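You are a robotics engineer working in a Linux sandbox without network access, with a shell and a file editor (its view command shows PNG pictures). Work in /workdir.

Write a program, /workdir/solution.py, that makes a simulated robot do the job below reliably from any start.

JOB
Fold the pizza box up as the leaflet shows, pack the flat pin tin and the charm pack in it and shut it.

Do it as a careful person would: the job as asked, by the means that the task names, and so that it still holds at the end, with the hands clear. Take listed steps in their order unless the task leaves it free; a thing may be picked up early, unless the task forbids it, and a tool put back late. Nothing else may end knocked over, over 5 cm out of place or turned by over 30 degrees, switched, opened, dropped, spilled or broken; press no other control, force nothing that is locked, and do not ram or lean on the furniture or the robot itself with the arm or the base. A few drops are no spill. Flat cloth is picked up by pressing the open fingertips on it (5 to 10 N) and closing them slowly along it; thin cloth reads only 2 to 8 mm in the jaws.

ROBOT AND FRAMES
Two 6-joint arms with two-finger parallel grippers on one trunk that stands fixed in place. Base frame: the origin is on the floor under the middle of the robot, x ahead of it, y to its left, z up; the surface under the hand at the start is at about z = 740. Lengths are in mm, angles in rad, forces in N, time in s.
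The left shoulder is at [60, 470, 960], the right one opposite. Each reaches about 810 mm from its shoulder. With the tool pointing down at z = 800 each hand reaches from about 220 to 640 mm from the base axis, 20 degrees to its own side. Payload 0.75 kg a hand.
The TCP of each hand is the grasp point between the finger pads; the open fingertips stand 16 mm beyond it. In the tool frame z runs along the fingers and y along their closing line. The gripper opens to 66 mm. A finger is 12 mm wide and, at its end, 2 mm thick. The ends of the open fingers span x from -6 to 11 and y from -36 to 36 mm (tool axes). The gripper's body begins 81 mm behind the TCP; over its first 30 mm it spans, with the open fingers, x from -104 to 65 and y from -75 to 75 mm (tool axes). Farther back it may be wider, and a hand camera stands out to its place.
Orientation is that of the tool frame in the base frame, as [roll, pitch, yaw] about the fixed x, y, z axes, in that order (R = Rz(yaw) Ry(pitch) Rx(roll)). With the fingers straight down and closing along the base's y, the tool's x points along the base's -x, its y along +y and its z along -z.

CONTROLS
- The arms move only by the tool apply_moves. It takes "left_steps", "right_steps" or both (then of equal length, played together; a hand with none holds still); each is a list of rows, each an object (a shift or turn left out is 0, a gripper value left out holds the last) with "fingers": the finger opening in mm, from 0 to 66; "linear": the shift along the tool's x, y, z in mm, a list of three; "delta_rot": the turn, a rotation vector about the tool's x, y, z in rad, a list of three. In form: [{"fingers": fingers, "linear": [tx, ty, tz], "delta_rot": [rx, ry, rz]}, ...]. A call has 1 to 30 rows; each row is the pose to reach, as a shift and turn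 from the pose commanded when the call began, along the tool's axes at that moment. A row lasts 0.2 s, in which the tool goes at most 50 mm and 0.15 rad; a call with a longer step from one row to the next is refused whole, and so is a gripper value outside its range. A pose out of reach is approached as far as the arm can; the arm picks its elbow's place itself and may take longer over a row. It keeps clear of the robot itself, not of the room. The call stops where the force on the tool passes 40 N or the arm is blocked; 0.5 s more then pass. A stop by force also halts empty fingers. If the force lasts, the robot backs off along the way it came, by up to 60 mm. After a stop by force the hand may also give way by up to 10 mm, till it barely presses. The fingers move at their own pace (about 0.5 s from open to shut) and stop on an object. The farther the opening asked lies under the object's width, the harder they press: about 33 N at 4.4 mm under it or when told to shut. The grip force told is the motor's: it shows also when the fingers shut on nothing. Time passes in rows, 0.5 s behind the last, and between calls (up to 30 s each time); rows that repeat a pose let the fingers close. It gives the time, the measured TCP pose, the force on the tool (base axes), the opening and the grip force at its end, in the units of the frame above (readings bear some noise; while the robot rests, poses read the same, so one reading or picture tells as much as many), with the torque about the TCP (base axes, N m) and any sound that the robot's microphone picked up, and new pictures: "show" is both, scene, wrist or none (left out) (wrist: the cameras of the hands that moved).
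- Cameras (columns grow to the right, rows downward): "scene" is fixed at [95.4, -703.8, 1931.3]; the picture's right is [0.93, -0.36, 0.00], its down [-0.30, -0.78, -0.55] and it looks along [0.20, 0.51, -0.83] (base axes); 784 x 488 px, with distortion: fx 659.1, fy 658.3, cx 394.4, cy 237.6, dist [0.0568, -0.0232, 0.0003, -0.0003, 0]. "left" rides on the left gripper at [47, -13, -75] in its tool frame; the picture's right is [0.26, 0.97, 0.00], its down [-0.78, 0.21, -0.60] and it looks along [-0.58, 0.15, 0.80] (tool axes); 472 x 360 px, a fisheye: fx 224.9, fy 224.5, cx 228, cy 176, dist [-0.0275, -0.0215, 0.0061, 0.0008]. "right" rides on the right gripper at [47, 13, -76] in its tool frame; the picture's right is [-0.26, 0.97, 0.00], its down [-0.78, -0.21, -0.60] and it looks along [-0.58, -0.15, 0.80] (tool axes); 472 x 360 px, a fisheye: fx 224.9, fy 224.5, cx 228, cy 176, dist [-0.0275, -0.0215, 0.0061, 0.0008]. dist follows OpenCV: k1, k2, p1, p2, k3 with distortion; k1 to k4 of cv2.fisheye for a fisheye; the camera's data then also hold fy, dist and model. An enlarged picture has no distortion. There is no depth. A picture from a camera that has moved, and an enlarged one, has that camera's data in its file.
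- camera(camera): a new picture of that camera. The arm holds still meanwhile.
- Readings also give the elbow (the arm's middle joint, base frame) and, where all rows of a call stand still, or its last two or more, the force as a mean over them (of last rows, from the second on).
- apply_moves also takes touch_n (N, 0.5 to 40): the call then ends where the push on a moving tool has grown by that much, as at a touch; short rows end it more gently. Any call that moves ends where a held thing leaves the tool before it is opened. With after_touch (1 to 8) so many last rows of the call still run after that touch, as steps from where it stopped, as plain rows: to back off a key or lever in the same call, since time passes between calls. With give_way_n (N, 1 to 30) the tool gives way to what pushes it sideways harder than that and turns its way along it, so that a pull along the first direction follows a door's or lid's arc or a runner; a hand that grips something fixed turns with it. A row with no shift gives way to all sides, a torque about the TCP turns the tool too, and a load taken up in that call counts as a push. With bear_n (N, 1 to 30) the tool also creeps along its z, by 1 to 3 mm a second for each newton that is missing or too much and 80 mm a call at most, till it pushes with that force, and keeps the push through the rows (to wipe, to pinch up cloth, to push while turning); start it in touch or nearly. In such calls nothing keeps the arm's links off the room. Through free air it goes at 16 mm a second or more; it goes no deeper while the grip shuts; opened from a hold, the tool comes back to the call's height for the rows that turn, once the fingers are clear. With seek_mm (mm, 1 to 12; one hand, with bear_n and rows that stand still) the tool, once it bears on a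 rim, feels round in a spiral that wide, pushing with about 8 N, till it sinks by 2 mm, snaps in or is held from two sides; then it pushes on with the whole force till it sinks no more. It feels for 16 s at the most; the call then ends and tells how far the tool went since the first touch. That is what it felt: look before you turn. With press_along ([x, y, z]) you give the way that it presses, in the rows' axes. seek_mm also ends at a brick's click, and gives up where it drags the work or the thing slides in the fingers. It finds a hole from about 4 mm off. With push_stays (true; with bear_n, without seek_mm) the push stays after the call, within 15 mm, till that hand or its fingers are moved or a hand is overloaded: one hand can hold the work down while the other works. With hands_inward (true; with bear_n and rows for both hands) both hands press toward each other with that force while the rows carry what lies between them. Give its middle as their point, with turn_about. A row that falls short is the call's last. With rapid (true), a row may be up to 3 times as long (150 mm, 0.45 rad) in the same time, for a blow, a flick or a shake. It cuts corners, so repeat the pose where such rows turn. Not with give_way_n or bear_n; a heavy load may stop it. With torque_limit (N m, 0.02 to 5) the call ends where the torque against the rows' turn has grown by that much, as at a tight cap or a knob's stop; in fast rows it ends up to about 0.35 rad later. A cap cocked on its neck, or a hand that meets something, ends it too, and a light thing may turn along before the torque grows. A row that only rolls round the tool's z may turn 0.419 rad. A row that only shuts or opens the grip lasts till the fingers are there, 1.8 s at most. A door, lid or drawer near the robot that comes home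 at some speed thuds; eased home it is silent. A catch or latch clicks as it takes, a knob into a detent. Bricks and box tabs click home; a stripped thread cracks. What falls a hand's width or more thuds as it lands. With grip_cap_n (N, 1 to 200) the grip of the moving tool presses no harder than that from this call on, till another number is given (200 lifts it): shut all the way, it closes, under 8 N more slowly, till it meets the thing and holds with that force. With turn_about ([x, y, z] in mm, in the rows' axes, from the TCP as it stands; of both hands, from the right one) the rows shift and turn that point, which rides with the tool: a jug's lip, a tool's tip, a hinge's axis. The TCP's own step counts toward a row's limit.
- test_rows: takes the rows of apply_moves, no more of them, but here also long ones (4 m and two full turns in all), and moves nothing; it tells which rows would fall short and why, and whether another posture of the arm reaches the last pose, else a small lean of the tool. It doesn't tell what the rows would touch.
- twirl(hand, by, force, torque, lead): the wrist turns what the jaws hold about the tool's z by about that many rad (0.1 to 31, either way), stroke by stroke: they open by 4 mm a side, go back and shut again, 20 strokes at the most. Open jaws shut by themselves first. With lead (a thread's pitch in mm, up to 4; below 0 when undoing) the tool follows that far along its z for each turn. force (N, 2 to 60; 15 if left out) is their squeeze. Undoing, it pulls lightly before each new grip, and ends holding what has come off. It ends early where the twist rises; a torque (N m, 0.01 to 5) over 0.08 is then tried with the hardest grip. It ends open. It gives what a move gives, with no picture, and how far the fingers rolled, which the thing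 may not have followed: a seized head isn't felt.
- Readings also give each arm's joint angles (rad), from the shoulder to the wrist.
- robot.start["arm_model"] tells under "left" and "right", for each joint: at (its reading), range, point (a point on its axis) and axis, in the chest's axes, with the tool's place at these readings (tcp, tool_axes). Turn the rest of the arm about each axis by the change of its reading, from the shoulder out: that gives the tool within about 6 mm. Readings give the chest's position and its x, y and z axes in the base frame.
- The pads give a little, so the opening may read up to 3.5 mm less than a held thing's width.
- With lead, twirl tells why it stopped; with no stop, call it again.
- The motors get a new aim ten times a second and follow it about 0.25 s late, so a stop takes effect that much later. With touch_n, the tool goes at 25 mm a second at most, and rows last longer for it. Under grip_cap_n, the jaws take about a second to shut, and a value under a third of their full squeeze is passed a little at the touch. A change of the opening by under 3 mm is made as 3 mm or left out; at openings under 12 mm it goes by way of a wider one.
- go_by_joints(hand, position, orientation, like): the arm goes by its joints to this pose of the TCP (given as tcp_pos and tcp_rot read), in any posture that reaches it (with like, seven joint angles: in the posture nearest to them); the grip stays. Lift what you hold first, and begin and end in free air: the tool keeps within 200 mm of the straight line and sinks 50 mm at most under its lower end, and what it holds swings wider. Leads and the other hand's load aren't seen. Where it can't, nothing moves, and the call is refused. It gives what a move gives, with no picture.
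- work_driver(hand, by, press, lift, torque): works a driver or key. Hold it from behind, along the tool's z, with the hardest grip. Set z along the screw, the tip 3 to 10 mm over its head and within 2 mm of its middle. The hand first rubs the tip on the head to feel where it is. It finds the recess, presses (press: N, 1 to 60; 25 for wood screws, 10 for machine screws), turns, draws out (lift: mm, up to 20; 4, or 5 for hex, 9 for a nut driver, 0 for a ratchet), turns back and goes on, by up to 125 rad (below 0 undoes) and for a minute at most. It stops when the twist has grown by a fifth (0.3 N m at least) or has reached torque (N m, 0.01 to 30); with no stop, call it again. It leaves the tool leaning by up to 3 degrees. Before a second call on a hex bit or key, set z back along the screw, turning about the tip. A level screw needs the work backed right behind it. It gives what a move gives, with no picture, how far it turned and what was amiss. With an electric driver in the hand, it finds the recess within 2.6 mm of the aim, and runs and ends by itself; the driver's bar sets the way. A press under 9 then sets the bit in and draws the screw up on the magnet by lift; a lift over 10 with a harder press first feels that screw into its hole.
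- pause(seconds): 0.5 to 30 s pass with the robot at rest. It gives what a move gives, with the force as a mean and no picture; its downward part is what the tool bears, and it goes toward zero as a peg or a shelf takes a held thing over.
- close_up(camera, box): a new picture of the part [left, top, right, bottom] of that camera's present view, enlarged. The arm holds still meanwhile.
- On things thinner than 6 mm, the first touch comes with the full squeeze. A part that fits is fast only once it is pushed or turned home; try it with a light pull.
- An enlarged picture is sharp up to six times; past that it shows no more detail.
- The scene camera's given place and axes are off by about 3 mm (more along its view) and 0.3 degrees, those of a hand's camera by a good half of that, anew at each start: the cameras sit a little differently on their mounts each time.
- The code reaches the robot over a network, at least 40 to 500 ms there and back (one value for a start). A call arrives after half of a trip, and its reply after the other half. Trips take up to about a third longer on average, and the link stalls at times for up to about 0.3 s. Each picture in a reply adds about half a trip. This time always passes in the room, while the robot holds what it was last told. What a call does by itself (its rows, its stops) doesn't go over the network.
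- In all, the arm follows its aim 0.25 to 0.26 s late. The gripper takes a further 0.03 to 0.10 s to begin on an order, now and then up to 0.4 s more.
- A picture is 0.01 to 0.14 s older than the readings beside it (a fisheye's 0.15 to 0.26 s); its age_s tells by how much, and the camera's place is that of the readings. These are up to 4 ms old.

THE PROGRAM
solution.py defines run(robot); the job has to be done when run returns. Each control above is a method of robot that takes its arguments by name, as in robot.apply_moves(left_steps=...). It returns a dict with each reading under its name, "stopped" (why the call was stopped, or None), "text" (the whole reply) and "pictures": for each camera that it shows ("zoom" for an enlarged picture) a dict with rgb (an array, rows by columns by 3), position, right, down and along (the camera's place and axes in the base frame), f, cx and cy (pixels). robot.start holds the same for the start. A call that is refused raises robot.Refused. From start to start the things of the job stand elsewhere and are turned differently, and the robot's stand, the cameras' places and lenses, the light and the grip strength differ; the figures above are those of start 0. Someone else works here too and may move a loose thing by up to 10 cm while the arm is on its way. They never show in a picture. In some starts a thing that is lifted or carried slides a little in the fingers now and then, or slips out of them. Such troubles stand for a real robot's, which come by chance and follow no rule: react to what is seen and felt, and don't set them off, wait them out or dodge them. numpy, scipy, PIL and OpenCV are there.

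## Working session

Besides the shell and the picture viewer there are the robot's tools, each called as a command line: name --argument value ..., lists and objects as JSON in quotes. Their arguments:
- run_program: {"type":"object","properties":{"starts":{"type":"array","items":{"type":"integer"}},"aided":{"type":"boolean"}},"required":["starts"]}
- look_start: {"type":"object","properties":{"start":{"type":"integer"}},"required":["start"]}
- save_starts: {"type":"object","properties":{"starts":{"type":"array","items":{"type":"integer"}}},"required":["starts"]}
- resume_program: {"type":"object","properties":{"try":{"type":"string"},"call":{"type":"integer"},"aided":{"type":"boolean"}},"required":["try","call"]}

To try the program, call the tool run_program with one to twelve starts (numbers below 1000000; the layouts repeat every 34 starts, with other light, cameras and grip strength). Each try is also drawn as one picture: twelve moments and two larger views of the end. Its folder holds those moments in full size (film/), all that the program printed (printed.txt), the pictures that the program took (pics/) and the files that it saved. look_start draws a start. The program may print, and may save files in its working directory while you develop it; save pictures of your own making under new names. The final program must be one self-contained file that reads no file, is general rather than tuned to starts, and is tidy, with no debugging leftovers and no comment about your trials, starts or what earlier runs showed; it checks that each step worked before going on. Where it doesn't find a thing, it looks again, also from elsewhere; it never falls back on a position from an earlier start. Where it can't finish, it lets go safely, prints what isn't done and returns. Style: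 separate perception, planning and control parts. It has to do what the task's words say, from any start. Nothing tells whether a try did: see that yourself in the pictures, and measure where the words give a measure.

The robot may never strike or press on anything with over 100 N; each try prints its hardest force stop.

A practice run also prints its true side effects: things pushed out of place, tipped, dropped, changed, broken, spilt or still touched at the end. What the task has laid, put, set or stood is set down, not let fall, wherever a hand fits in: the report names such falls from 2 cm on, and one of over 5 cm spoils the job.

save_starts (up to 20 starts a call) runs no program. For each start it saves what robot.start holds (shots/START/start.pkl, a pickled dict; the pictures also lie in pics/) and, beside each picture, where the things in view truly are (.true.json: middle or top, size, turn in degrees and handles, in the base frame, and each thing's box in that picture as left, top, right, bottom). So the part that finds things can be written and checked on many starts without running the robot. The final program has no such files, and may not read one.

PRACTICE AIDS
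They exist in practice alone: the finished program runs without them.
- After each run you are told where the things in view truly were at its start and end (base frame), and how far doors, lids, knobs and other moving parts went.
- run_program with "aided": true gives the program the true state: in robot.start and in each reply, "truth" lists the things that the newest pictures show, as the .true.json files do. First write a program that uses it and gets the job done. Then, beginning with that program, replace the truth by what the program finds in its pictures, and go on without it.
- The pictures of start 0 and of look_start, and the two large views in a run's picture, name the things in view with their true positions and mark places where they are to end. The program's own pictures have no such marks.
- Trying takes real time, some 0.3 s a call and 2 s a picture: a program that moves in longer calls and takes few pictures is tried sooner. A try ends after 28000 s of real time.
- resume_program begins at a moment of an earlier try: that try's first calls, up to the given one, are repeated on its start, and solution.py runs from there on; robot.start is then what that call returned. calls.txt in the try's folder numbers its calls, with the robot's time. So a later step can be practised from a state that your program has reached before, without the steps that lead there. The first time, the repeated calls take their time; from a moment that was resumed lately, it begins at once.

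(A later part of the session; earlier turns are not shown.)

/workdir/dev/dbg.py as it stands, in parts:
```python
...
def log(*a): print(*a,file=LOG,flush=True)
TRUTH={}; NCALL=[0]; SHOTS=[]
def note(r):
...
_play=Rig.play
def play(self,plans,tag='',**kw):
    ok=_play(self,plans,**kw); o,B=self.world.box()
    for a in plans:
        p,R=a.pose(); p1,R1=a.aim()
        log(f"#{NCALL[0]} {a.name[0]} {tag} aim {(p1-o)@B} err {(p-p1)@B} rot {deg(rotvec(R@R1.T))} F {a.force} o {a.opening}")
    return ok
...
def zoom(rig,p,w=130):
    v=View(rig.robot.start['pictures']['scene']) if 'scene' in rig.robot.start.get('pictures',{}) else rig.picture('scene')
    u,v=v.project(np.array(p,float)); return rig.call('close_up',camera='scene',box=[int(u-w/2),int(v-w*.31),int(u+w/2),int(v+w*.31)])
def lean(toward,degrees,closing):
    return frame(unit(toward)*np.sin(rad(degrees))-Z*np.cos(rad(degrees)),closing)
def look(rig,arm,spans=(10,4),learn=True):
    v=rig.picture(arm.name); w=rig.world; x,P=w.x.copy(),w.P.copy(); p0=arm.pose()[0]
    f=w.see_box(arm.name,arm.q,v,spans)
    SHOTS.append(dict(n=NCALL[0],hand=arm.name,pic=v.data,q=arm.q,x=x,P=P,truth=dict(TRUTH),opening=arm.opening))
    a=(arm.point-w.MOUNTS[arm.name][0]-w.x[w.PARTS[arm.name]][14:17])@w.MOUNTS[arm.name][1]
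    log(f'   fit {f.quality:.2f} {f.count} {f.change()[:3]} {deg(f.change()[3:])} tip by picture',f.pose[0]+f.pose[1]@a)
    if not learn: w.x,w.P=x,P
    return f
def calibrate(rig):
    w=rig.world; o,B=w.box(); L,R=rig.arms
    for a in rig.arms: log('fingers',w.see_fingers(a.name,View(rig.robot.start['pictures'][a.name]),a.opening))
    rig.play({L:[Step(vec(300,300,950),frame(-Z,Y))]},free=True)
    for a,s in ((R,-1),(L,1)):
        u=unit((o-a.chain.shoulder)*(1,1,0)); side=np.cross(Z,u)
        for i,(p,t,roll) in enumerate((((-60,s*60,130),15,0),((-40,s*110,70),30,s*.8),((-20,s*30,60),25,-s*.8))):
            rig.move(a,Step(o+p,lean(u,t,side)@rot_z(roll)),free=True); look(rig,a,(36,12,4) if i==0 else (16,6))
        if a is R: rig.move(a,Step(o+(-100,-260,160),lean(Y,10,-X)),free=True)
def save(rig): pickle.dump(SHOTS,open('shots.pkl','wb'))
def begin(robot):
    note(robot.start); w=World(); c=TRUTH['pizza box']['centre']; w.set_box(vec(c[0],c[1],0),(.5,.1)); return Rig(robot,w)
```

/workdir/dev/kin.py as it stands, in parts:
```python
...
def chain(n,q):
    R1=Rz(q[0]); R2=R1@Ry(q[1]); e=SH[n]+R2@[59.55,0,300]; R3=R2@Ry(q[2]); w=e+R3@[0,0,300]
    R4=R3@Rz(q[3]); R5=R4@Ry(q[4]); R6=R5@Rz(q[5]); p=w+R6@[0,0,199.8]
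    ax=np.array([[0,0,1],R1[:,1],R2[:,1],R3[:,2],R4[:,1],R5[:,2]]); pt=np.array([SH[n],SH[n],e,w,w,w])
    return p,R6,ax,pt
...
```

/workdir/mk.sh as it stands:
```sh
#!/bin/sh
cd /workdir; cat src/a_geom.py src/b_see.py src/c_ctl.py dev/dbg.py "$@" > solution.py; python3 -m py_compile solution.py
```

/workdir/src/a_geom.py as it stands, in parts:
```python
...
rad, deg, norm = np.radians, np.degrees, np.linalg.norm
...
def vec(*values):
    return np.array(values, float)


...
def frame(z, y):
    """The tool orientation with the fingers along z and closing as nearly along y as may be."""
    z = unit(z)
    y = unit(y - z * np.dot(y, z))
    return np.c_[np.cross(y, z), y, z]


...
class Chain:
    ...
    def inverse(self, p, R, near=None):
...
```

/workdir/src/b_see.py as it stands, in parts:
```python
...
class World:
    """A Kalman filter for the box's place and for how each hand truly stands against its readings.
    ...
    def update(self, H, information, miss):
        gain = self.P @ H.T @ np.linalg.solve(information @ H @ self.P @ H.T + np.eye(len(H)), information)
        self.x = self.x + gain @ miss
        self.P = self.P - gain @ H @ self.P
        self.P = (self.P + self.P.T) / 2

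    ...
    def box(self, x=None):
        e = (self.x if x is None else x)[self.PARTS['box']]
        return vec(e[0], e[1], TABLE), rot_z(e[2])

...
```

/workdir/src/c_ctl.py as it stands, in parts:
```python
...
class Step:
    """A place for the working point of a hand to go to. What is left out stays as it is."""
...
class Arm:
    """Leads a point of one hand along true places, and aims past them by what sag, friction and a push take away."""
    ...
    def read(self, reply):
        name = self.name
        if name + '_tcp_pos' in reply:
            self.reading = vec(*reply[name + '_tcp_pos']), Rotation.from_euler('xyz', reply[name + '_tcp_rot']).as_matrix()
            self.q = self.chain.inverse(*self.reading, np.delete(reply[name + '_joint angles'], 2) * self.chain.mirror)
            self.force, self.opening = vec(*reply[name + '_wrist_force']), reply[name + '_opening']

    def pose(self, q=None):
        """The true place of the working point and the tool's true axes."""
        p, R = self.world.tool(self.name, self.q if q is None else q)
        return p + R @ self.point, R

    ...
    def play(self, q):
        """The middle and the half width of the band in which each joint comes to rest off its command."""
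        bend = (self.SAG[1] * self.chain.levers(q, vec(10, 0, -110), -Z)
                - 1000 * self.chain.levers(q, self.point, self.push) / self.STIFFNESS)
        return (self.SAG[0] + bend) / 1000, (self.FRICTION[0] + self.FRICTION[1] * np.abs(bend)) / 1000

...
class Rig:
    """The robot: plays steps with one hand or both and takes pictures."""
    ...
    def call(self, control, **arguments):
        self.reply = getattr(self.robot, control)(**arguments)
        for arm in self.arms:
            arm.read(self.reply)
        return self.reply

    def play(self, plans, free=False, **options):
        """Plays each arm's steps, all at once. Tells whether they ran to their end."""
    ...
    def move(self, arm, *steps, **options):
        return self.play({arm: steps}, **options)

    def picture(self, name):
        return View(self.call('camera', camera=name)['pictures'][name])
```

```bash
cd /workdir && cat runs/016*/log.txt | cut -c1-200
```

```text
fingers True
fingers True
#1 l  aim [-140.  340.  210.] err [ 2.  -1.1  6. ] rot [-0.7 -1.   0. ] F [ 8.9 -4.2  2.6] o 66.0
#2 r  aim [-60. -60. 130.] err [ 1.6  1.7 10.3] rot [ 0.9 -0.8 -0.1] F [2.4 3.3 5.9] o 66.0
  #3 T [440.0, -40.0, 741.0] -180.0 0 
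   fit 0.78 406 [-0.6 -0.8 -0.4] [ 0.4 -2.3  4.9] tip by picture [-59.8 -53.9 142.4]
#4 r  aim [ -40. -110.   70.] err [1.5 1.5 4.2] rot [ 0.5 -0.4  0. ] F [1.6 2.2 5.5] o 66.0
  #5 T [440.0, -40.0, 741.0] -180.0 0 
   fit 0.76 343 [-1.8  1.8  0.3] [-0.3  0.2 -0.2] tip by picture [ -40.2 -107.1   74. ]
#6 r  aim [-20.  -29.9  60. ] err [1.7 1.8 5.1] rot [ 0.2 -0.5  0.4] F [-10.1 -10.5   1.1] o 66.0
  #7 T [440.0, -40.0, 741.0] -180.0 0 
   fit 0.76 241 [ 0.3 -1.2 -0. ] [-0.  -0.2 -0.1] tip by picture [-18.  -29.2  65.3]
#8 r  aim [-100.1 -259.9  160. ] err [0.6 1.5 4.5] rot [ 1.1 -0.7 -0.6] F [ 9.6  5.4 -2.2] o 66.0
#9 l  aim [-60.   60.1 130. ] err [ 1.6 -0.9 11.5] rot [-0.6 -1.   0.2] F [-9.  13.7 -0.8] o 66.0
  #10 T [440.0, -40.0, 741.0] -180.0 0 
   fit 0.82 488 [-4.2 -2.7  3.1] [-3.1  4.1  9.1] tip by picture [-61.   60.8 143.1]
#11 l  aim [-40.  110.1  70. ] err [ 0.9 -0.4  5.1] rot [-0.1 -0.4  0.1] F [  8.3 -11.5  -3.8] o 66.0
  #12 T [440.0, -40.0, 741.0] -180.0 0 
   fit 0.81 402 [ 0.7  2.9 -0.8] [-0.4  0.1  0.2] tip by picture [-38.1 112.3  74.7]
#13 l  aim [-20.   30.1  60. ] err [ 2.4 -1.5  5.3] rot [-0.5 -0.1  0.1] F [-10.1  13.4   1.5] o 66.0
  #14 T [440.0, -40.0, 741.0] -180.0 0 
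   fit 0.67 343 [ 0.2  0.4 -0.1] [ 0.1 -0.1  0.1] tip by picture [-17.3  29.2  65.4]
#15 l  aim [-20.  70.  12.] err [3.6 1.7 1.8] rot [ 0.2 -0.8  0.1] F [-8.   8.4  6. ] o 0.0
#16 l hold aim [-20.   70.    3.5] err [1.7 0.3 1.4] rot [-0.3 -0.2 -0.3] F [-4.8  5.5 12.1] o 0.0
  #17 T [440.0, -41.0, 741.0] 180.0 0 
   fit 0.53 169 [-0.1 -1.3  0.6] [-0.3  0.1 -0.2] tip by picture [-18.7  68.5   6.2]
#18 r  aim [-153.  -75.   12.] err [ 1.7 -1.5  1.8] rot [-0.1 -0.6  0.4] F [-3.2 -7.4  4.2] o 66.0
  #19 T [440.0, -41.0, 741.0] 180.0 0 
   fit 0.79 329 [-0.2  0.6 -0.8] [0.  0.1 0. ] tip by picture [-151.9  -75.7   13. ]
#20 r down aim [-153.   -74.9    0.8] err [-0.5  0.9  0.9] rot [ 0.2 -0.   0.2] F [-3.3 -5.   5.1] o 66.0
#21 r slide aim [-141.   -75.     0.8] err [ 0.3 -0.1  1.3] rot [ 0.1 -0.2  0.1] F [ -8.8 -11.3   2.7] o 66.0
#22 r push aim [-141.   -75.     0.8] err [ 6.3 -0.5  2.1] rot [ 0.  -0.7  0.1] F [-7.7 -3.9  3.9] o 66.0
  #23 T [443.0, -40.0, 742.0] -178.0 0 
   fit 0.50 315 [-1.1 -0.5 -0.3] [0.1 0.3 0.1] tip by picture [-136.5  -75.6    2.6]
#24 r lift 3 aim [-141.   -75.     3.4] err [12.8  0.7 10. ] rot [ 0.8 -1.6 -0.2] F [-1.  -0.8 -6.6] o 66.0
  #25 T [444.0, -39.0, 741.0] -178.0 0 
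   fit 0.47 322 [-1.  -0.5 -0.3] [0.1 0.3 0.1] tip by picture [-130.   -74.5   13.1]
#26 r lift 7 aim [-140.7  -75.     6.8] err [12.8  0.5  9.3] rot [ 0.6 -1.6 -0.4] F [-1.1 -1.6 -7.9] o 66.0
  #27 T [444.0, -39.0, 741.0] -178.0 0 
   fit 0.40 322 [-0.9 -0.4 -0.2] [0.1 0.4 0.1] tip by picture [-129.6  -74.5   15.9]
#28 r lift 12 aim [-140.1  -75.    11.1] err [13.4  1.2 11.4] rot [ 0.8 -1.7 -0.4] F [ 0.8  1.4 -8.1] o 66.0
  #29 T [444.0, -39.0, 741.0] -178.0 0 
   fit 0.39 327 [-0.8 -0.5 -0.3] [0.1 0.4 0.1] tip by picture [-128.3  -74.    22.2]
#30 r lift 20 aim [-138.3  -75.    17.8] err [13.4  0.  10.5] rot [ 0.7 -1.6 -0.3] F [-0.9 -0.9 -7.9] o 66.0
  #31 T [444.0, -39.0, 741.0] -178.0 0 
   fit 0.43 333 [-0.4 -0.4 -0.3] [0.1 0.3 0. ] tip by picture [-126.  -75.   28.]
#32 r lift 30 aim [-134.7  -75.    25.6] err [13.1 -0.1 10.4] rot [ 0.8 -1.9 -0.1] F [-1.7 -1.6 -7.7] o 66.0
  #33 T [444.0, -39.0, 741.0] -178.0 0 
   fit 0.39 330 [-0.4 -0.3 -0.3] [0.  0.3 0. ] tip by picture [-122.7  -75.2   35.8]
  #34 T [444.0, -39.0, 741.0] -178.0 0 
#35 r away aim [-145.2  -75.    32.5] err [4.3 3.4 6.4] rot [ 0.6 -0.9  0. ] F [ 7.5 10.5 -6.6] o 66.0
  #36 T [444.0, -39.0, 741.0] -178.0 0 
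   fit 0.42 346 [-0.6 -0.3 -0.4] [0.  0.3 0. ] tip by picture [-142.3  -71.6   38.5]
#37 r low aim [-153.5  -74.9    2.5] err [3.8 5.  5.4] rot [ 0.7 -0.5 -0.2] F [2.6 3.8 4.2] o 66.0
  #38 T [444.0, -39.0, 741.0] -178.0 0 
   fit 0.46 318 [-1.3 -0.5 -0.9] [0.1 0.3 0.1] tip by picture [-151.7  -70.     7.1]
```

```bash
cd /workdir && python3 - <<'EOF'
s=open('src/c_ctl.py').read()
s=s.replace('''    def picture(self, name):''','''    def sync(self, arm):
        """Makes the commanded pose known again, by going to a pose just above the present one."""
        p, R = arm.reading[0] + 15 * Z, arm.reading[1]
        self.call('go_by_joints', hand=arm.name, position=p.tolist(), like=np.insert(arm.q * arm.chain.mirror, 2, 0).tolist(),
                  orientation=Rotation.from_matrix(R).as_euler('xyz').tolist())
        arm.command, arm.goal, arm.push = (p, R), arm.q, np.zeros(3)
        middle, half = arm.play(arm.q)
        arm.way = np.clip((arm.chain.inverse(p, R, arm.q) - arm.q + middle) / half, -1, 1)

    def picture(self, name):''')
open('src/c_ctl.py','w').write(s)
s=open('dev/dbg.py').read()
s=s.replace("    rig.play({L:[Step(vec(300,300,950)","    for a in rig.arms: rig.sync(a)\n    rig.play({L:[Step(vec(300,300,950)")
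open('dev/dbg.py','w').write(s)
EOF
cat > dev/e7.py <<'EOF'
def run(robot):
    rig=begin(robot); L,R=rig.arms; w=rig.world; calibrate(rig); o,B=w.box()
    # hold
    A=lean(vec(0,-1,0),35,X); y=-10
    rig.move(L,Step(o+(25,y,40),A,fingers=0),Step(o+(25,y,12),pace=8),free=True)
    rig.move(L,Step(o+(25,y,5.5),pace=4),Step(push=-22*Z),tag='hold'); look(rig,L,learn=False)
    # near side wall
    t=20
    A=frame(vec(np.sin(rad(t)),0,-np.cos(rad(t))),-X); R.point=vec(5,33,15.6)
    rig.move(R,Step(o+(-153,-150,80),A),Step(o+(-153,y,50),A),Step(o+(-153,y,12),pace=8),free=True); look(rig,R)
    o,B=w.box()
    rig.move(R,Step(o+(-153,y,.8),pace=4),Step(push=-6*Z),tag='down')
    rig.move(R,Step(o+(-141,y,.8),push=vec(4,0,-6),pace=3),tag='slide')
    rig.move(R,Step(push=vec(12,0,-6)),tag='push'); look(rig,R,learn=False)
    dx=np.clip((R.pose()[0]-o)[0]+141,-2,5)
    def arc(a,r=49.5,back=0): a=rad(a); return o+(dx-91.5-r*np.cos(a)-back*np.sin(a),y,1.5+r*np.sin(a)-back*np.cos(a))
    for a in (3,7,12,20,30):
        rig.move(R,Step(arc(a,back=.7),push=vec(12,0,0),pace=2),tag=f'lift {a}'); look(rig,R,learn=False)
    zoom(rig,o+(-80,0,0),200)
    rig.move(R,Step(push=0*Z),Step(arc(30,62),pace=4),tag='away'); look(rig,R,learn=False)
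    rig.move(R,Step(arc(0,62)+Z,pace=5),tag='low'); look(rig,R,learn=False)
    save(rig)
EOF
./mk.sh dev/e7.py
```

```text
(no output)
```

run_program --starts '[22]' --aided true

```text
start 22: the program ran to its end; ended at 63 s after 40 calls; force stops 0; side effects: swap box is still touched; picture: runs/017_start22/film.png
truly, at the start (base frame, mm): pizza box middle [440.0, -40.0, 741.0], turned -180.0 degrees; flat pin tin middle [493.0, 300.0, 756.0], turned -125.0 degrees; pizza box inside top [440.0, -42.0, 743.0], turned -180.0 degrees; charm pack middle [574.0, 252.0, 756.0], turned -116.0 degrees; pizza box inner wall middle [440.0, 136.0, 741.0], turned to 0.0 degrees (shut 90.0, open 0.0); notions board middle [533.0, 276.0, 744.0], turned -121.0 degrees; pizza box wall top middle [440.0, 109.0, 741.0], turned to -0.0 degrees (shut 90.0, open 0.0); pizza box right side middle [324.0, -40.0, 741.0], turned to 0.0 degrees (shut 90.0, open 0.0); pizza box right back ear middle [324.0, -161.0, 741.0], turned to 0.0 degrees (shut 90.0, open 0.0); pizza box front wall middle [440.0, 81.0, 741.0], turned to -0.0 degrees (shut 90.0, open 0.0); pizza box back wall middle [440.0, -162.0, 741.0], turned to -0.0 degrees (shut 90.0, open 0.0); pizza box right front ear middle [324.0, 82.0, 741.0], turned to -0.0 degrees (shut 90.0, open 0.0); pizza box left front ear middle [556.0, 82.0, 741.0], turned to -0.0 degrees (shut 90.0, open 0.0); pizza box right lid wing middle [334.0, -281.0, 741.0], turned to 0.0 degrees (shut 90.0, open 0.0); pizza box lid middle [440.0, -278.0, 741.0], turned to 0.0 degrees (shut 90.0, open 0.0); pizza box left side middle [556.0, -40.0, 741.0], turned to 0.0 degrees (shut 90.0, open 0.0)
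truly, at the end (base frame, mm): pizza box middle [444.0, -40.0, 741.0], turned 180.0 degrees; flat pin tin middle [493.0, 300.0, 756.0], turned -125.0 degrees; pizza box inside top [444.0, -42.0, 743.0], turned 180.0 degrees; charm pack middle [574.0, 252.0, 756.0], turned -116.0 degrees; pizza box right side middle [327.0, -40.0, 741.0], turned to 0.0 degrees (shut 90.0, open 0.0); pizza box left side middle [560.0, -40.0, 742.0], turned to 0.0 degrees (shut 90.0, open 0.0); pizza box right back ear middle [328.0, -161.0, 742.0], turned to 0.0 degrees (shut 90.0, open 0.0); pizza box back wall middle [444.0, -161.0, 741.0], turned to 0.0 degrees (shut 90.0, open 0.0); pizza box front wall middle [444.0, 81.0, 742.0], turned to 0.0 degrees (shut 90.0, open 0.0); pizza box right front ear middle [328.0, 83.0, 742.0], turned to 0.0 degrees (shut 90.0, open 0.0); pizza box left back ear middle [560.0, -161.0, 742.0], turned to 0.0 degrees (shut 90.0, open 0.0); pizza box wall top middle [444.0, 109.0, 742.0], turned to -0.0 degrees (shut 90.0, open 0.0); pizza box left front ear middle [560.0, 82.0, 742.0], turned to 0.0 degrees (shut 90.0, open 0.0); pizza box inner wall middle [444.0, 137.0, 742.0], turned to -0.0 degrees (shut 90.0, open 0.0); pizza box lid middle [443.0, -277.0, 741.0], turned to -0.0 degrees (shut 90.0, open 0.0); pizza box right lid wing middle [337.0, -280.0, 742.0], turned to 0.0 degrees (shut 90.0, open 0.0)
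truly, parts that move: pizza box inner wall turns from 90 (shut) to 0 (open) degrees: 0 at the start, 0 to 0 on the way, -0 at the end; pizza box wall top turns from 90 (shut) to 0 (open) degrees: -0 at the start, -0 to -0 on the way, -0 at the end; pizza box right side turns from 90 (shut) to 0 (open) degrees: 0 at the start, 0 to 6.8 on the way, 0 at the end; pizza box right back ear turns from 90 (shut) to 0 (open) degrees: 0 at the start, 0 to 0 on the way, 0 at the end; pizza box front wall turns from 90 (shut) to 0 (open) degrees: -0 at the start, -0 to -0 on the way, 0 at the end; pizza box back wall turns from 90 (shut) to 0 (open) degrees: -0 at the start, -0 to -0 on the way, 0 at the end; pizza box right front ear turns from 90 (shut) to 0 (open) degrees: -0 at the start, -0 to -0 on the way, 0 at the end; pizza box left front ear turns from 90 (shut) to 0 (open) degrees: -0 at the start, -0 to -0 on the way, 0 at the end
```

```bash
cd /workdir && cat runs/017*/log.txt | cut -c1-200
```

```text
fingers True
fingers True
#3 l  aim [-140.  340.  210.] err [ 0.7 -0.5  0.5] rot [-0. -0.  0.] F [10.2 -4.8  2.4] o 66.0
#4 r  aim [-60. -60. 130.] err [-0.1 -0.6 -0.5] rot [-0.2 -0.1 -0.1] F [1.9 2.7 4.1] o 66.0
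  #5 T [440.0, -40.0, 741.0] -180.0 0 
   fit 0.80 396 [-0.3 -1.4 -0.4] [ 0.5 -2.2  5. ] tip by picture [-61.2 -56.7 131.6]
#6 r  aim [ -40. -110.   70.] err [ 1.1 -0.1  0.5] rot [-0.2 -0.2  0.2] F [2.1 2.6 5.9] o 66.0
  #7 T [440.0, -40.0, 741.0] -180.0 0 
   fit 0.77 348 [-1.6  2.4  0.2] [-0.2  0.3 -0.2] tip by picture [ -40.7 -108.    70.3]
#8 r  aim [-20. -30.  60.] err [-1.8  1.  -0.4] rot [ 0.4  0.4 -0.6] F [ -9.2 -10.    1.7] o 66.0
  #9 T [440.0, -40.0, 741.0] -180.0 0 
   fit 0.79 239 [ 0.3 -1.  -0.3] [-0.  -0.2 -0.1] tip by picture [-21.3 -30.   59.6]
#10 r  aim [-100.1 -259.9  160. ] err [-1.1 -0.6 -1. ] rot [-0.2  0.1  0.7] F [10.   5.1 -1.4] o 66.0
#11 l  aim [-60.   60.1 130. ] err [-0.5  1.4  0.8] rot [0.3 0.1 0. ] F [-9.2 13.4 -1.3] o 66.0
  #12 T [440.0, -40.0, 741.0] -180.0 0 
   fit 0.80 460 [-3.6 -2.5  3.6] [-3.   4.   9.3] tip by picture [-62.6  63.1 133. ]
#13 l  aim [-40.  110.1  70. ] err [-1.   0.3  1.4] rot [-0.  -0.1  0.1] F [  8.  -10.8  -5.2] o 66.0
  #14 T [440.0, -40.0, 741.0] -180.0 0 
   fit 0.76 420 [ 0.8  3.1 -1.1] [-0.4  0.2  0.2] tip by picture [-39.9 113.1  70.8]
#15 l  aim [-20.   30.1  60. ] err [-0.5 -2.3 -0.4] rot [-0.6  0.3  0.2] F [-9.  13.4  1.7] o 66.0
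  #16 T [440.0, -40.0, 741.0] -180.0 0 
   fit 0.73 325 [-0.1  0.2 -0.5] [ 0.2 -0.1  0.1] tip by picture [-20.3  28.5  59.3]
#17 l  aim [ 25. -10.  12.] err [ 2.2  2.1 -0.4] rot [ 0.1 -0.4 -0.2] F [-14.1  14.2   5.1] o 0.0
#18 l hold aim [ 25.  -10.    5.5] err [ 2.9  2.  -0.9] rot [ 0.3 -0.4 -0.1] F [-4.   6.  20.1] o 0.0
  #19 T [440.0, -40.0, 741.0] 180.0 0 
   fit 0.80 142 [-0.4 -0.7  1.4] [-0.2  0.3 -0.3] tip by picture [26.9 -8.9  6.4]
#20 r  aim [-153.  -10.   12.] err [-1.1 -5.6 -4. ] rot [-0.7  0.4  0.2] F [ -5.2 -10.7   2.9] o 66.0
  #21 T [440.0, -40.0, 741.0] 180.0 0 
   fit 0.76 254 [-0.5 -0.3 -0.9] [-0.1  0.2  0.2] tip by picture [-155.1  -15.9    7. ]
#22 r down aim [-153.   -10.     0.8] err [0.9 2.3 0.2] rot [ 0.3 -0.2  0.2] F [-1.3 -3.5  5.6] o 66.0
#23 r slide aim [-141.   -10.     0.8] err [ 0.6 -0.3  0.3] rot [-0.1  0.1 -0.2] F [-10.3 -13.4   5.2] o 66.0
#24 r push aim [-141.   -10.     0.8] err [ 1.  -0.2  0.3] rot [-0.3  0.1  0. ] F [-11.9  -6.2   5.2] o 66.0
  #25 T [440.0, -40.0, 741.0] 180.0 0 
   fit 0.77 235 [-0.3  0.2 -0.4] [ 0.1 -0.   0.1] tip by picture [-140.5   -9.7    0.9]
#26 r lift 3 aim [-140.   -10.     3.4] err [2.6 0.  1.1] rot [-0.  -0.2  0. ] F [-8.7  0.5 -8.5] o 66.0
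  #27 T [443.0, -40.0, 741.0] -180.0 0 right side=4.1
   fit 0.73 231 [-2.5  0.  -0.8] [ 0.1 -0.1  0.2] tip by picture [-140.    -9.7    3.9]
#28 r lift 7 aim [-139.7  -10.     6.8] err [ 3.1  0.2 -0.1] rot [ 0.1 -0.2  0.1] F [-7.3  1.4 -9.9] o 66.0
  #29 T [444.0, -40.0, 741.0] 180.0 0 right side=6.8
   fit 0.65 232 [-2.2 -0.4 -0.7] [ 0.1 -0.   0.4] tip by picture [-139.2   -9.8    6.2]
#30 r lift 12 aim [-139.1  -10.    11.1] err [15.9 -1.6  7.5] rot [ 0.8 -1.1 -0.7] F [-1.7 -2.4 -7. ] o 66.0
  #31 T [444.0, -40.0, 741.0] 180.0 0 
   fit 0.57 252 [-1.3 -0.3 -0.5] [0.1 0.1 0.3] tip by picture [-125.   -11.5   18.2]
#32 r lift 20 aim [-137.3  -10.    17.8] err [16.8 -2.5  6.8] rot [ 0.7 -1.2 -0.5] F [-1.3 -2.6 -7. ] o 66.0
  #33 T [444.0, -40.0, 741.0] 180.0 0 
   fit 0.56 254 [-1.  -0.3 -0.4] [0.1 0.1 0.3] tip by picture [-121.9  -12.4   24.3]
#34 r lift 30 aim [-133.7  -10.    25.6] err [16.5 -2.7  7.4] rot [ 0.7 -1.3 -0.5] F [-2.1 -2.6 -7.4] o 66.0
  #35 T [444.0, -40.0, 741.0] 180.0 0 
   fit 0.61 259 [-0.9 -0.4 -0.5] [0.1 0.1 0.2] tip by picture [-118.6  -12.7   32.7]
  #36 T [444.0, -40.0, 741.0] 180.0 0 
#37 r away aim [-144.2  -10.    32.5] err [1.  3.  3.6] rot [ 0.4 -0.1  0.1] F [ 6.6 13.  -6.6] o 66.0
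  #38 T [444.0, -40.0, 741.0] 180.0 0 
   fit 0.68 250 [-2.5 -0.4 -0.7] [0.  0.1 0.3] tip by picture [-146.2   -7.1   35.5]
#39 r low aim [-152.5  -10.     2.5] err [1.4 3.2 2.4] rot [ 0.5 -0.1  0.3] F [3.1 4.2 4. ] o 66.0
  #40 T [444.0, -40.0, 741.0] 180.0 0 
   fit 0.79 236 [-2.9 -0.2 -0.7] [ 0.1 -0.   0.2] tip by picture [-154.3   -6.6    4.3]
```

```bash
cd /workdir && python3 - <<'EOF'
s=open('dev/dbg.py').read()
s=s.replace('''    ok=_play(self,plans,**kw); o,B=self.world.box()
    for a in plans:
''','''    free=kw.pop('free',False); ok=_play(self,plans,**kw); o,B=self.world.box()
    for a in plans:
        MOVES.append(dict(n=NCALL[0],hand=a.name,free=free,q=a.q,goal=a.goal,way=a.way,cmd=a.chain.inverse(*a.command,a.q),push=a.push,F=a.force,point=a.point))
''').replace("SHOTS=[]","SHOTS=[]; MOVES=[]").replace("def save(rig): pickle.dump(SHOTS,open('shots.pkl','wb'))","def save(rig): pickle.dump(SHOTS,open('shots.pkl','wb')); pickle.dump(MOVES,open('moves.pkl','wb'))")
open('dev/dbg.py','w').write(s)
EOF
cat > dev/e8.py <<'EOF'
def run(robot):
    rig=begin(robot); L,R=rig.arms; w=rig.world; calibrate(rig); o,B=w.box()
    A=lean(vec(0,-1,0),35,X); h=vec(-55,50,0)
    rig.move(L,Step(o+h+40*Z,A,fingers=0),Step(o+h+12*Z,pace=8),free=True)
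    rig.move(L,Step(o+h+6*Z,pace=4),Step(push=-22*Z),tag='hold')
    t=20; x=-120
    A=lean(Y,t,Y); R.point=vec(5,-33,15.6)
    rig.move(R,Step(o+(x,-160,50),A),Step(o+(x,-158,12),pace=8),free=True); look(rig,R)
    o,B=w.box()
    rig.move(R,Step(o+(x,-158,.8),pace=4),Step(push=-6*Z),tag='down')
    rig.move(R,Step(o+(x,-149.8,.8),push=vec(0,4,-6),pace=3),tag='slide')
    rig.move(R,Step(push=vec(0,8,-6)),tag='push'); look(rig,R,learn=False)
    dy=np.clip((R.pose()[0]-o)[1]+149.8,-2,5)
    def arc(a,r=56.3,back=0): a=rad(a); return o+(x,dy-93.5-r*np.cos(a)-back*np.sin(a),1.5+r*np.sin(a)-back*np.cos(a))
    def rp(a,f): return f*vec(0,np.cos(rad(a)),-np.sin(rad(a)))
    for a in (4,10,17,25,33,40):
        rig.move(R,Step(arc(a,back=.7),push=rp(a,8),pace=2),tag=f'lift {a}'); look(rig,R,learn=False)
    rig.move(R,Step(arc(30,back=.7),push=rp(30,5),pace=3),tag='lower'); look(rig,R,learn=False)
    rig.move(R,Step(push=0*Z),Step(arc(30,68),pace=4),tag='away'); look(rig,R,learn=False)
    rig.move(R,Step(arc(0,66)+Z,pace=5),tag='low',free=True); look(rig,R,learn=False)
    rig.move(R,Step(arc(0,40)+Z,pace=5),tag='under'); look(rig,R,learn=False)
    for a in (60,80,100,125):
        rig.move(R,*[Step(arc(b,40,3),pace=6) for b in range(10,a+1,10)],tag=f'push {a}'); look(rig,R,learn=False)
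        rig.move(R,*[Step(arc(b,40,3),pace=10) for b in range(a,19,-20)],tag='back',free=True); look(rig,R,learn=False)
    rig.call('pause',seconds=20); look(rig,R,learn=False)
    save(rig)
EOF
./mk.sh dev/e8.py
```

```text
(no output)
```

run_program --starts '[22]' --aided true

```text
start 22: the program ran to its end; ended at 124 s after 62 calls; force stops 0; side effects: swap box is still touched; picture: runs/018_start22/film.png
truly, at the start (base frame, mm): pizza box middle [440.0, -40.0, 741.0], turned -180.0 degrees; flat pin tin middle [493.0, 300.0, 756.0], turned -125.0 degrees; pizza box inside top [440.0, -42.0, 743.0], turned -180.0 degrees; charm pack middle [574.0, 252.0, 756.0], turned -116.0 degrees; pizza box inner wall middle [440.0, 136.0, 741.0], turned to 0.0 degrees (shut 90.0, open 0.0); notions board middle [533.0, 276.0, 744.0], turned -121.0 degrees; pizza box wall top middle [440.0, 109.0, 741.0], turned to -0.0 degrees (shut 90.0, open 0.0); pizza box right side middle [324.0, -40.0, 741.0], turned to 0.0 degrees (shut 90.0, open 0.0); pizza box right back ear middle [324.0, -161.0, 741.0], turned to 0.0 degrees (shut 90.0, open 0.0); pizza box front wall middle [440.0, 81.0, 741.0], turned to -0.0 degrees (shut 90.0, open 0.0); pizza box back wall middle [440.0, -162.0, 741.0], turned to -0.0 degrees (shut 90.0, open 0.0); pizza box right front ear middle [324.0, 82.0, 741.0], turned to -0.0 degrees (shut 90.0, open 0.0); pizza box left front ear middle [556.0, 82.0, 741.0], turned to -0.0 degrees (shut 90.0, open 0.0); pizza box right lid wing middle [334.0, -281.0, 741.0], turned to 0.0 degrees (shut 90.0, open 0.0); pizza box lid middle [440.0, -278.0, 741.0], turned to 0.0 degrees (shut 90.0, open 0.0); pizza box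 left side middle [556.0, -40.0, 741.0], turned to 0.0 degrees (shut 90.0, open 0.0)
truly, at the end (base frame, mm): pizza box middle [441.0, -40.0, 741.0], turned 180.0 degrees; flat pin tin middle [493.0, 300.0, 756.0], turned -125.0 degrees; pizza box inside top [441.0, -41.0, 743.0], turned 180.0 degrees; charm pack middle [574.0, 252.0, 756.0], turned -116.0 degrees; pizza box right back ear middle [324.0, -146.0, 765.0], turned to 59.9 degrees (shut 90.0, open 0.0); pizza box right side middle [324.0, -39.0, 741.0], turned to 0.0 degrees (shut 90.0, open 0.0); pizza box front wall middle [441.0, 82.0, 741.0], turned to 0.0 degrees (shut 90.0, open 0.0); pizza box right front ear middle [325.0, 83.0, 742.0], turned to 0.0 degrees (shut 90.0, open 0.0); pizza box wall top middle [441.0, 109.0, 742.0], turned to -0.0 degrees (shut 90.0, open 0.0); pizza box back wall middle [440.0, -161.0, 741.0], turned to 0.0 degrees (shut 90.0, open 0.0); pizza box inner wall middle [442.0, 137.0, 742.0], turned to -0.0 degrees (shut 90.0, open 0.0); pizza box right lid wing middle [333.0, -280.0, 741.0], turned to 0.0 degrees (shut 90.0, open 0.0); pizza box lid middle [439.0, -277.0, 741.0], turned to -0.0 degrees (shut 90.0, open 0.0); pizza box left side middle [557.0, -40.0, 741.0], turned to -0.0 degrees (shut 90.0, open 0.0); pizza box left front ear middle [557.0, 82.0, 741.0], turned to -0.0 degrees (shut 90.0, open 0.0); pizza box left back ear middle [556.0, -161.0, 741.0], turned to 0.0 degrees (shut 90.0, open 0.0)
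truly, parts that move: pizza box inner wall turns from 90 (shut) to 0 (open) degrees: 0 at the start, 0 to 0 on the way, -0 at the end; pizza box wall top turns from 90 (shut) to 0 (open) degrees: -0 at the start, -0 to -0 on the way, -0 at the end; pizza box right side turns from 90 (shut) to 0 (open) degrees: 0 at the start, 0 to 0 on the way, 0 at the end; pizza box right back ear turns from 90 (shut) to 0 (open) degrees: 0 at the start, 0 to 113.6 on the way, 59.9 at the end; pizza box front wall turns from 90 (shut) to 0 (open) degrees: -0 at the start, -0 to -0 on the way, 0 at the end; pizza box back wall turns from 90 (shut) to 0 (open) degrees: -0 at the start, -0 to -0 on the way, 0 at the end; pizza box right front ear turns from 90 (shut) to 0 (open) degrees: -0 at the start, -0 to -0 on the way, 0 at the end; pizza box left front ear turns from 90 (shut) to 0 (open) degrees: -0 at the start, -0 to -0 on the way, -0 at the end
```

```bash
cd /workdir && cat runs/018*/log.txt | tail -n +22 | cut -c1-200
```

```text
   fit 0.74 315 [ 0.2  0.3 -0.1] [ 0.2 -0.   0. ] tip by picture [-20.5  30.1  60.3]
#17 l  aim [-55.  50.  12.] err [ 1.  -0.3  0.4] rot [-0.1 -0.1 -0.2] F [-7.5  9.6  4.8] o 0.0
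#18 l hold aim [-55.  50.   6.] err [ 1.4  0.1 -1.4] rot [ 0.  -0.1 -0. ] F [-6.8  8.3 19.8] o 0.0
#19 r  aim [-120. -158.   12.] err [-0.4 -0.6 -0.1] rot [-0.1 -0.1 -0.1] F [3.5 0.9 4.5] o 66.0
  #20 T [440.0, -40.0, 741.0] -180.0 0 
   fit 0.80 409 [ 0.7 -0.6 -0.3] [-0. -0. -0.] tip by picture [-119.7 -159.2   11.6]
#21 r down aim [-120.  -158.     0.8] err [-1.  -1.6  0.3] rot [-0.2  0.  -0.1] F [-4.6 -7.6 16.2] o 66.0
#22 r slide aim [-120.  -149.8    0.8] err [-0.1 -6.6  0.4] rot [-0.4  0.6 -0.6] F [ -9.7 -19.9  15. ] o 66.0
#23 r push aim [-120.  -149.8    0.8] err [ 0.3 -0.9  0.5] rot [-0.   0.3 -0.4] F [ -7.7 -15.6  10.3] o 66.0
  #24 T [440.0, -40.0, 741.0] -180.0 0 
   fit 0.79 364 [0.2 0.3 0.1] [ 0.  -0.   0.1] tip by picture [-119.3 -150.1    1.4]
#25 r lift 4 aim [-120.  -150.6    4.7] err [ 0.1  3.  -0.7] rot [ 0.2  0.1 -0. ] F [ 6.3  1.7 -9.4] o 66.0
  #26 T [440.0, -40.0, 741.0] 180.0 0 right back ear=3.2
   fit 0.80 385 [0.2 0.  0.2] [ 0. -0. -0.] tip by picture [-119.5 -147.4    4.3]
#27 r lift 10 aim [-120.  -149.9   10.6] err [-0.3  2.7 -0.4] rot [ 0.2  0.1 -0.4] F [ 1.8 -3.  -8.8] o 66.0
  #28 T [440.0, -40.0, 741.0] 180.0 0 right back ear=9.5
   fit 0.76 385 [ 0.4 -0.1  0.2] [ 0.  -0.1  0.1] tip by picture [-119.6 -147.1   10.5]
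#29 r lift 17 aim [-120.  -148.4   17.3] err [ 0.1  2.4 -0.7] rot [ 0.3 -0.1 -0.2] F [-3.1 -5.  -9.2] o 66.0
  #30 T [440.0, -40.0, 741.0] 180.0 0 right back ear=16.3
   fit 0.80 391 [ 0.2 -0.2  0. ] [ 0.1 -0.1  0.1] tip by picture [-119.4 -145.9   16.7]
#31 r lift 25 aim [-120.  -145.7   24.7] err [-0.3  1.9 -1.2] rot [ 0.4 -0.2 -0.2] F [-1.3 -5.1 -8. ] o 66.0
  #32 T [440.0, -40.0, 741.0] 180.0 0 right back ear=23.1
   fit 0.82 386 [ 0.5 -0.1  0.1] [ 0.  -0.1  0.1] tip by picture [-119.5 -143.7   23.6]
#33 r lift 33 aim [-120.  -142.    31.6] err [-2.8  3.2 -1. ] rot [ 0.3  0.3 -0.3] F [-1.7 -2.2 -7.5] o 66.0
  #34 T [440.0, -40.0, 741.0] 180.0 0 right back ear=6.2
   fit 0.80 399 [ 0.4 -0.1  0.1] [ 0.  -0.1  0.1] tip by picture [-122.2 -138.7   30.7]
#35 r lift 40 aim [-120.  -137.9   37.2] err [-1.9  2.9 -2.3] rot [0.1 0.2 0. ] F [-1.7 -2.6 -8. ] o 66.0
  #36 T [440.0, -40.0, 741.0] 180.0 0 right back ear=6.2
   fit 0.75 405 [ 0.3 -0.4  0.2] [ 0.  -0.   0.1] tip by picture [-121.4 -135.3   35.1]
#37 r lower aim [-120.  -143.5   29. ] err [-1.1  0.8 -0.6] rot [ 0.3  0.3 -0.4] F [0.4 0.7 4. ] o 66.0
  #38 T [440.0, -40.0, 741.0] 180.0 0 right back ear=6.2
   fit 0.80 389 [0.3 0.  0. ] [ 0.  -0.1  0. ] tip by picture [-120.6 -142.4   28.5]
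#39 r away aim [-120.  -153.3   35.5] err [-0.7  0.5 -0. ] rot [0.1 0.  0. ] F [ 7.3  7.3 -6.5] o 66.0
  #40 T [440.0, -40.0, 741.0] 180.0 0 right back ear=6.2
   fit 0.81 387 [ 0.6 -0.2 -0.1] [ 0. -0.  0.] tip by picture [-119.9 -152.7   35.4]
#41 r low aim [-120.  -160.4    2.5] err [ 0.1 -0.2  0.2] rot [-0.2  0.2 -0.1] F [2.  2.6 4.4] o 66.0
  #42 T [440.0, -40.0, 741.0] 180.0 0 right back ear=6.2
   fit 0.74 382 [ 0.3 -0.3 -0.4] [ 0.1 -0.1 -0. ] tip by picture [-119.4 -160.6    2.3]
#43 r under aim [-120.  -134.4    2.5] err [ -0.2 -11.6  -1.4] rot [-0.9  1.2 -0.8] F [-11.8 -25.   15.5] o 66.0
  #44 T [440.0, -40.0, 741.0] 180.0 0 right back ear=5.7
   fit 0.74 372 [-0.1  0.1  0.1] [-0.  -0.1  0.1] tip by picture [-119.9 -145.8    1.3]
#45 r push 60 aim [-120.  -117.    34.6] err [ 0.5 -1.1 -0.4] rot [-0.   0.2  0. ] F [-1.  -1.5 -8.5] o 66.0
  #46 T [441.0, -40.0, 741.0] 180.0 0 right back ear=55.5
   fit 0.70 394 [ 0.2 -0.6  0.1] [-0.1 -0.1  0.2] tip by picture [-119.  -118.5   34.4]
#47 r back aim [-120.  -133.    12.4] err [-0.3 -0.  -0.8] rot [-0.1  0.1  0. ] F [2.9 1.9 5. ] o 66.0
  #48 T [441.0, -40.0, 741.0] 180.0 0 right back ear=29.0
   fit 0.75 370 [ 0.4 -0.8  0.1] [-0.1  0.   0.1] tip by picture [-119.8 -133.7   11.7]
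#49 r push 80 aim [-120.  -104.3   40.4] err [ 0.3 -1.3 -0.6] rot [-0.2  0.2 -0. ] F [ -8.8 -10.3   2.9] o 66.0
  #50 T [441.0, -40.0, 741.0] 180.0 0 right back ear=71.1
   fit 0.74 386 [ 0.2 -0.2  0.1] [-0.1 -0.   0.2] tip by picture [-119.2 -105.6   39.9]
#51 r back aim [-120.  -133.    12.4] err [ 0.4 -0.4 -0.5] rot [-0.2  0.1  0.3] F [3.9 2.6 3.7] o 66.0
  #52 T [441.0, -40.0, 741.0] 180.0 0 right back ear=35.6
   fit 0.76 372 [ 0.4 -0.8  0.1] [-0.   0.   0.1] tip by picture [-119.1 -134.    12. ]
#53 r push 100 aim [-120.   -90.4   41.4] err [ 0.6 -1.  -0.7] rot [ 0.1  0.2 -0.2] F [ -8.  -10.2   1.7] o 66.0
  #54 T [441.0, -40.0, 741.0] 180.0 0 right back ear=91.8
   fit 0.75 373 [ 0.3 -0.9  0.5] [-0.1  0.   0.1] tip by picture [-118.9  -92.3   41.3]
#55 r back aim [-120.  -133.    12.4] err [ 0.2 -0.9 -0.5] rot [0.  0.2 0. ] F [2.7 2.7 4.3] o 66.0
  #56 T [441.0, -40.0, 741.0] 180.0 0 right back ear=46.9
   fit 0.78 383 [ 0.5 -0.6  0.2] [-0.   0.   0.1] tip by picture [-119.3 -134.3   12. ]
#57 r push 125 aim [-120.   -77.    37.6] err [ 0.2 -0.7 -0.6] rot [ 0.1  0.1 -0.1] F [ -6.9 -10.3   2. ] o 66.0
  #58 T [441.0, -40.0, 741.0] 180.0 0 right back ear=113.6
   fit 0.72 358 [-0.1 -0.3  0.3] [-0.1  0.   0.2] tip by picture [-119.7  -77.9   37.4]
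#59 r back aim [-120.  -131.9   15.7] err [-0.6 -0.3 -0.3] rot [-0.2  0.1  0. ] F [2.5 3.1 4.1] o 66.0
  #60 T [441.0, -40.0, 741.0] 180.0 0 right back ear=59.9
   fit 0.73 373 [ 0.5 -0.6  0.1] [-0.   0.   0.1] tip by picture [-120.1 -132.5   15.5]
  #62 T [441.0, -40.0, 741.0] 180.0 0 right back ear=59.9
   fit 0.73 379 [ 0.4 -0.8  0.2] [-0.   0.   0.2] tip by picture [-120.2 -132.8   15.4]
```

```bash
cd /workdir && head -8 runs/018*/calls.txt | cut -c1-150; cat >> dev/dbg.py <<'EOF'
def keep(rig,name,extra=None):
    w=rig.world
    pickle.dump(dict(n=NCALL[0],world={k:v for k,v in vars(w).items() if k!='chains'},arms=[{k:v for k,v in vars(a).items() if k not in ('world','chain')} for a in rig.arms],truth=dict(TRUTH),extra=extra),open(f'state_{name}.pkl','wb')); log(f'== state {name} at call {NCALL[0]}'); save(rig)
def restore(robot):
    import base64,zlib
    d=pickle.loads(zlib.decompress(base64.b64decode(STATE))); w=World(); vars(w).update(d['world']); rig=Rig.__new__(Rig); rig.robot,rig.world,rig.reply=robot,w,robot.start
    rig.arms=[]
    for s in d['arms']:
        a=Arm.__new__(Arm); vars(a).update(s); a.world=w; a.chain=w.chains[a.name]; rig.arms.append(a)
    rig.left,rig.right=rig.arms; NCALL[0]=d['n']; TRUTH.update(d['truth']); rig.extra=d['extra']; return rig
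EOF
cat > st.py <<'EOF'
import sys,glob,base64,zlib,pickle
f=sorted(glob.glob(f'/workdir/runs/{sys.argv[1]}*/state_{sys.argv[2]}.pkl'))[0]; b=open(f,'rb').read()
open('/workdir/dev/state.py','w').write('STATE=%r\n'%base64.b64encode(zlib.compress(b)).decode()); print(f.split('/')[-2],'call',pickle.loads(b)['n'])
EOF
cat > dev/e9.py <<'EOF'
def run(robot):
    rig=begin(robot); L,R=rig.arms; w=rig.world; calibrate(rig); o,B=w.box(); keep(rig,'cal')
    A=lean(vec(0,-1,0),35,X); y=-10
    rig.move(L,Step(o+(30,y,40),A,fingers=0),Step(o+(30,y,12),pace=8),free=True)
    rig.move(L,Step(o+(30,y,5),pace=4),Step(push=-25*Z),tag='hold')
    t=20
    A=lean(X,t,-X); R.point=vec(5,33,15.6)
    rig.move(R,Step(o+(-147,-150,80),A),Step(o+(-147,y,50),A),Step(o+(-147,y,12),pace=8),free=True); look(rig,R)
    o,B=w.box()
    rig.move(R,Step(o+(-147,y,1),pace=4),Step(push=-3*Z),tag='down')
    rig.move(R,Step(o+(-141,y,1),push=vec(4,0,-3),pace=3),tag='slide')
    F=20
    rig.play({R:[Step(push=vec(F,0,-3))],L:[Step(push=vec(-F*.6,0,-25))]},tag='push'); look(rig,R,learn=False)
    def arc(a,r=49.5,back=0): a=rad(a); return o+(-91.5-r*np.cos(a)-back*np.sin(a),y,1.5+r*np.sin(a)-back*np.cos(a))
    def rp(a,f,t): return f*vec(np.cos(rad(a)),0,-np.sin(rad(a)))+t*vec(np.sin(rad(a)),0,np.cos(rad(a)))
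    for a in (4,10,17,25,33,42):
        rig.move(R,Step(arc(a,back=.7),push=rp(a,F,min(a/4,4)),pace=2),tag=f'lift {a}'); look(rig,R,learn=False)
    keep(rig,'lifted')
    rig.play({R:[Step(arc(20,back=.7),push=rp(20,6,0),pace=3)],L:[Step(push=-20*Z)]},tag='lower'); look(rig,R,learn=False)
    rig.move(R,Step(push=0*Z),Step(arc(20,62),pace=4),Step(arc(0,62)+Z,pace=5),tag='away',free=True); look(rig,R,learn=False)
    keep(rig,'away')
EOF
./mk.sh dev/e9.py
```

```text
1 1.0 s go_by_joints
2 2.1 s go_by_joints
3 3.9 s apply_moves
4 6.1 s apply_moves
5 6.4 s camera
6 8.9 s apply_moves
7 9.3 s camera
8 13.0 s apply_moves
```

run_program --starts '[22]' --aided true

```text
start 22: the program ran to its end; ended at 65 s after 40 calls; force stops 0; side effects: swap box is still touched; picture: runs/019_start22/film.png
truly, at the start (base frame, mm): pizza box middle [440.0, -40.0, 741.0], turned -180.0 degrees; flat pin tin middle [493.0, 300.0, 756.0], turned -125.0 degrees; pizza box inside top [440.0, -42.0, 743.0], turned -180.0 degrees; charm pack middle [574.0, 252.0, 756.0], turned -116.0 degrees; pizza box inner wall middle [440.0, 136.0, 741.0], turned to 0.0 degrees (shut 90.0, open 0.0); notions board middle [533.0, 276.0, 744.0], turned -121.0 degrees; pizza box wall top middle [440.0, 109.0, 741.0], turned to -0.0 degrees (shut 90.0, open 0.0); pizza box right side middle [324.0, -40.0, 741.0], turned to 0.0 degrees (shut 90.0, open 0.0); pizza box right back ear middle [324.0, -161.0, 741.0], turned to 0.0 degrees (shut 90.0, open 0.0); pizza box front wall middle [440.0, 81.0, 741.0], turned to -0.0 degrees (shut 90.0, open 0.0); pizza box back wall middle [440.0, -162.0, 741.0], turned to -0.0 degrees (shut 90.0, open 0.0); pizza box right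 front ear middle [324.0, 82.0, 741.0], turned to -0.0 degrees (shut 90.0, open 0.0); pizza box left front ear middle [556.0, 82.0, 741.0], turned to -0.0 degrees (shut 90.0, open 0.0); pizza box right lid wing middle [334.0, -281.0, 741.0], turned to 0.0 degrees (shut 90.0, open 0.0); pizza box lid middle [440.0, -278.0, 741.0], turned to 0.0 degrees (shut 90.0, open 0.0); pizza box left side middle [556.0, -40.0, 741.0], turned to 0.0 degrees (shut 90.0, open 0.0)
truly, at the end (base frame, mm): pizza box middle [441.0, -40.0, 741.0], turned -180.0 degrees; flat pin tin middle [493.0, 300.0, 756.0], turned -125.0 degrees; pizza box inside top [441.0, -42.0, 743.0], turned -180.0 degrees; charm pack middle [574.0, 252.0, 756.0], turned -116.0 degrees; pizza box right side middle [325.0, -40.0, 743.0], turned to 3.9 degrees (shut 90.0, open 0.0); pizza box left side middle [558.0, -40.0, 742.0], turned to 0.0 degrees (shut 90.0, open 0.0); pizza box right back ear middle [326.0, -161.0, 743.0], turned to 0.0 degrees (shut 90.0, open 0.0); pizza box back wall middle [441.0, -161.0, 741.0], turned to 0.0 degrees (shut 90.0, open 0.0); pizza box front wall middle [441.0, 81.0, 742.0], turned to 0.1 degrees (shut 90.0, open 0.0); pizza box right front ear middle [325.0, 83.0, 743.0], turned to 0.0 degrees (shut 90.0, open 0.0); pizza box left back ear middle [557.0, -161.0, 742.0], turned to 0.0 degrees (shut 90.0, open 0.0); pizza box left front ear middle [557.0, 83.0, 742.0], turned to 0.0 degrees (shut 90.0, open 0.0); pizza box wall top middle [441.0, 109.0, 742.0], turned to -0.0 degrees (shut 90.0, open 0.0); pizza box inner wall middle [441.0, 137.0, 742.0], turned to -0.0 degrees (shut 90.0, open 0.0); pizza box lid middle [441.0, -277.0, 741.0], turned to -0.0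 degrees (shut 90.0, open 0.0); pizza box right lid wing middle [335.0, -280.0, 742.0], turned to -0.0 degrees (shut 90.0, open 0.0)
truly, parts that move: pizza box inner wall turns from 90 (shut) to 0 (open) degrees: 0 at the start, 0 to 0 on the way, -0 at the end; pizza box wall top turns from 90 (shut) to 0 (open) degrees: -0 at the start, -0 to -0 on the way, -0 at the end; pizza box right side turns from 90 (shut) to 0 (open) degrees: 0 at the start, 0 to 18.6 on the way, 3.9 at the end; pizza box right back ear turns from 90 (shut) to 0 (open) degrees: 0 at the start, 0 to 0 on the way, 0 at the end; pizza box front wall turns from 90 (shut) to 0 (open) degrees: -0 at the start, -0 to 0.1 on the way, 0.1 at the end; pizza box back wall turns from 90 (shut) to 0 (open) degrees: -0 at the start, -0 to -0 on the way, 0 at the end; pizza box right front ear turns from 90 (shut) to 0 (open) degrees: -0 at the start, -0 to -0 on the way, 0 at the end; pizza box left front ear turns from 90 (shut) to 0 (open) degrees: -0 at the start, -0 to -0 on the way, 0 at the end
```

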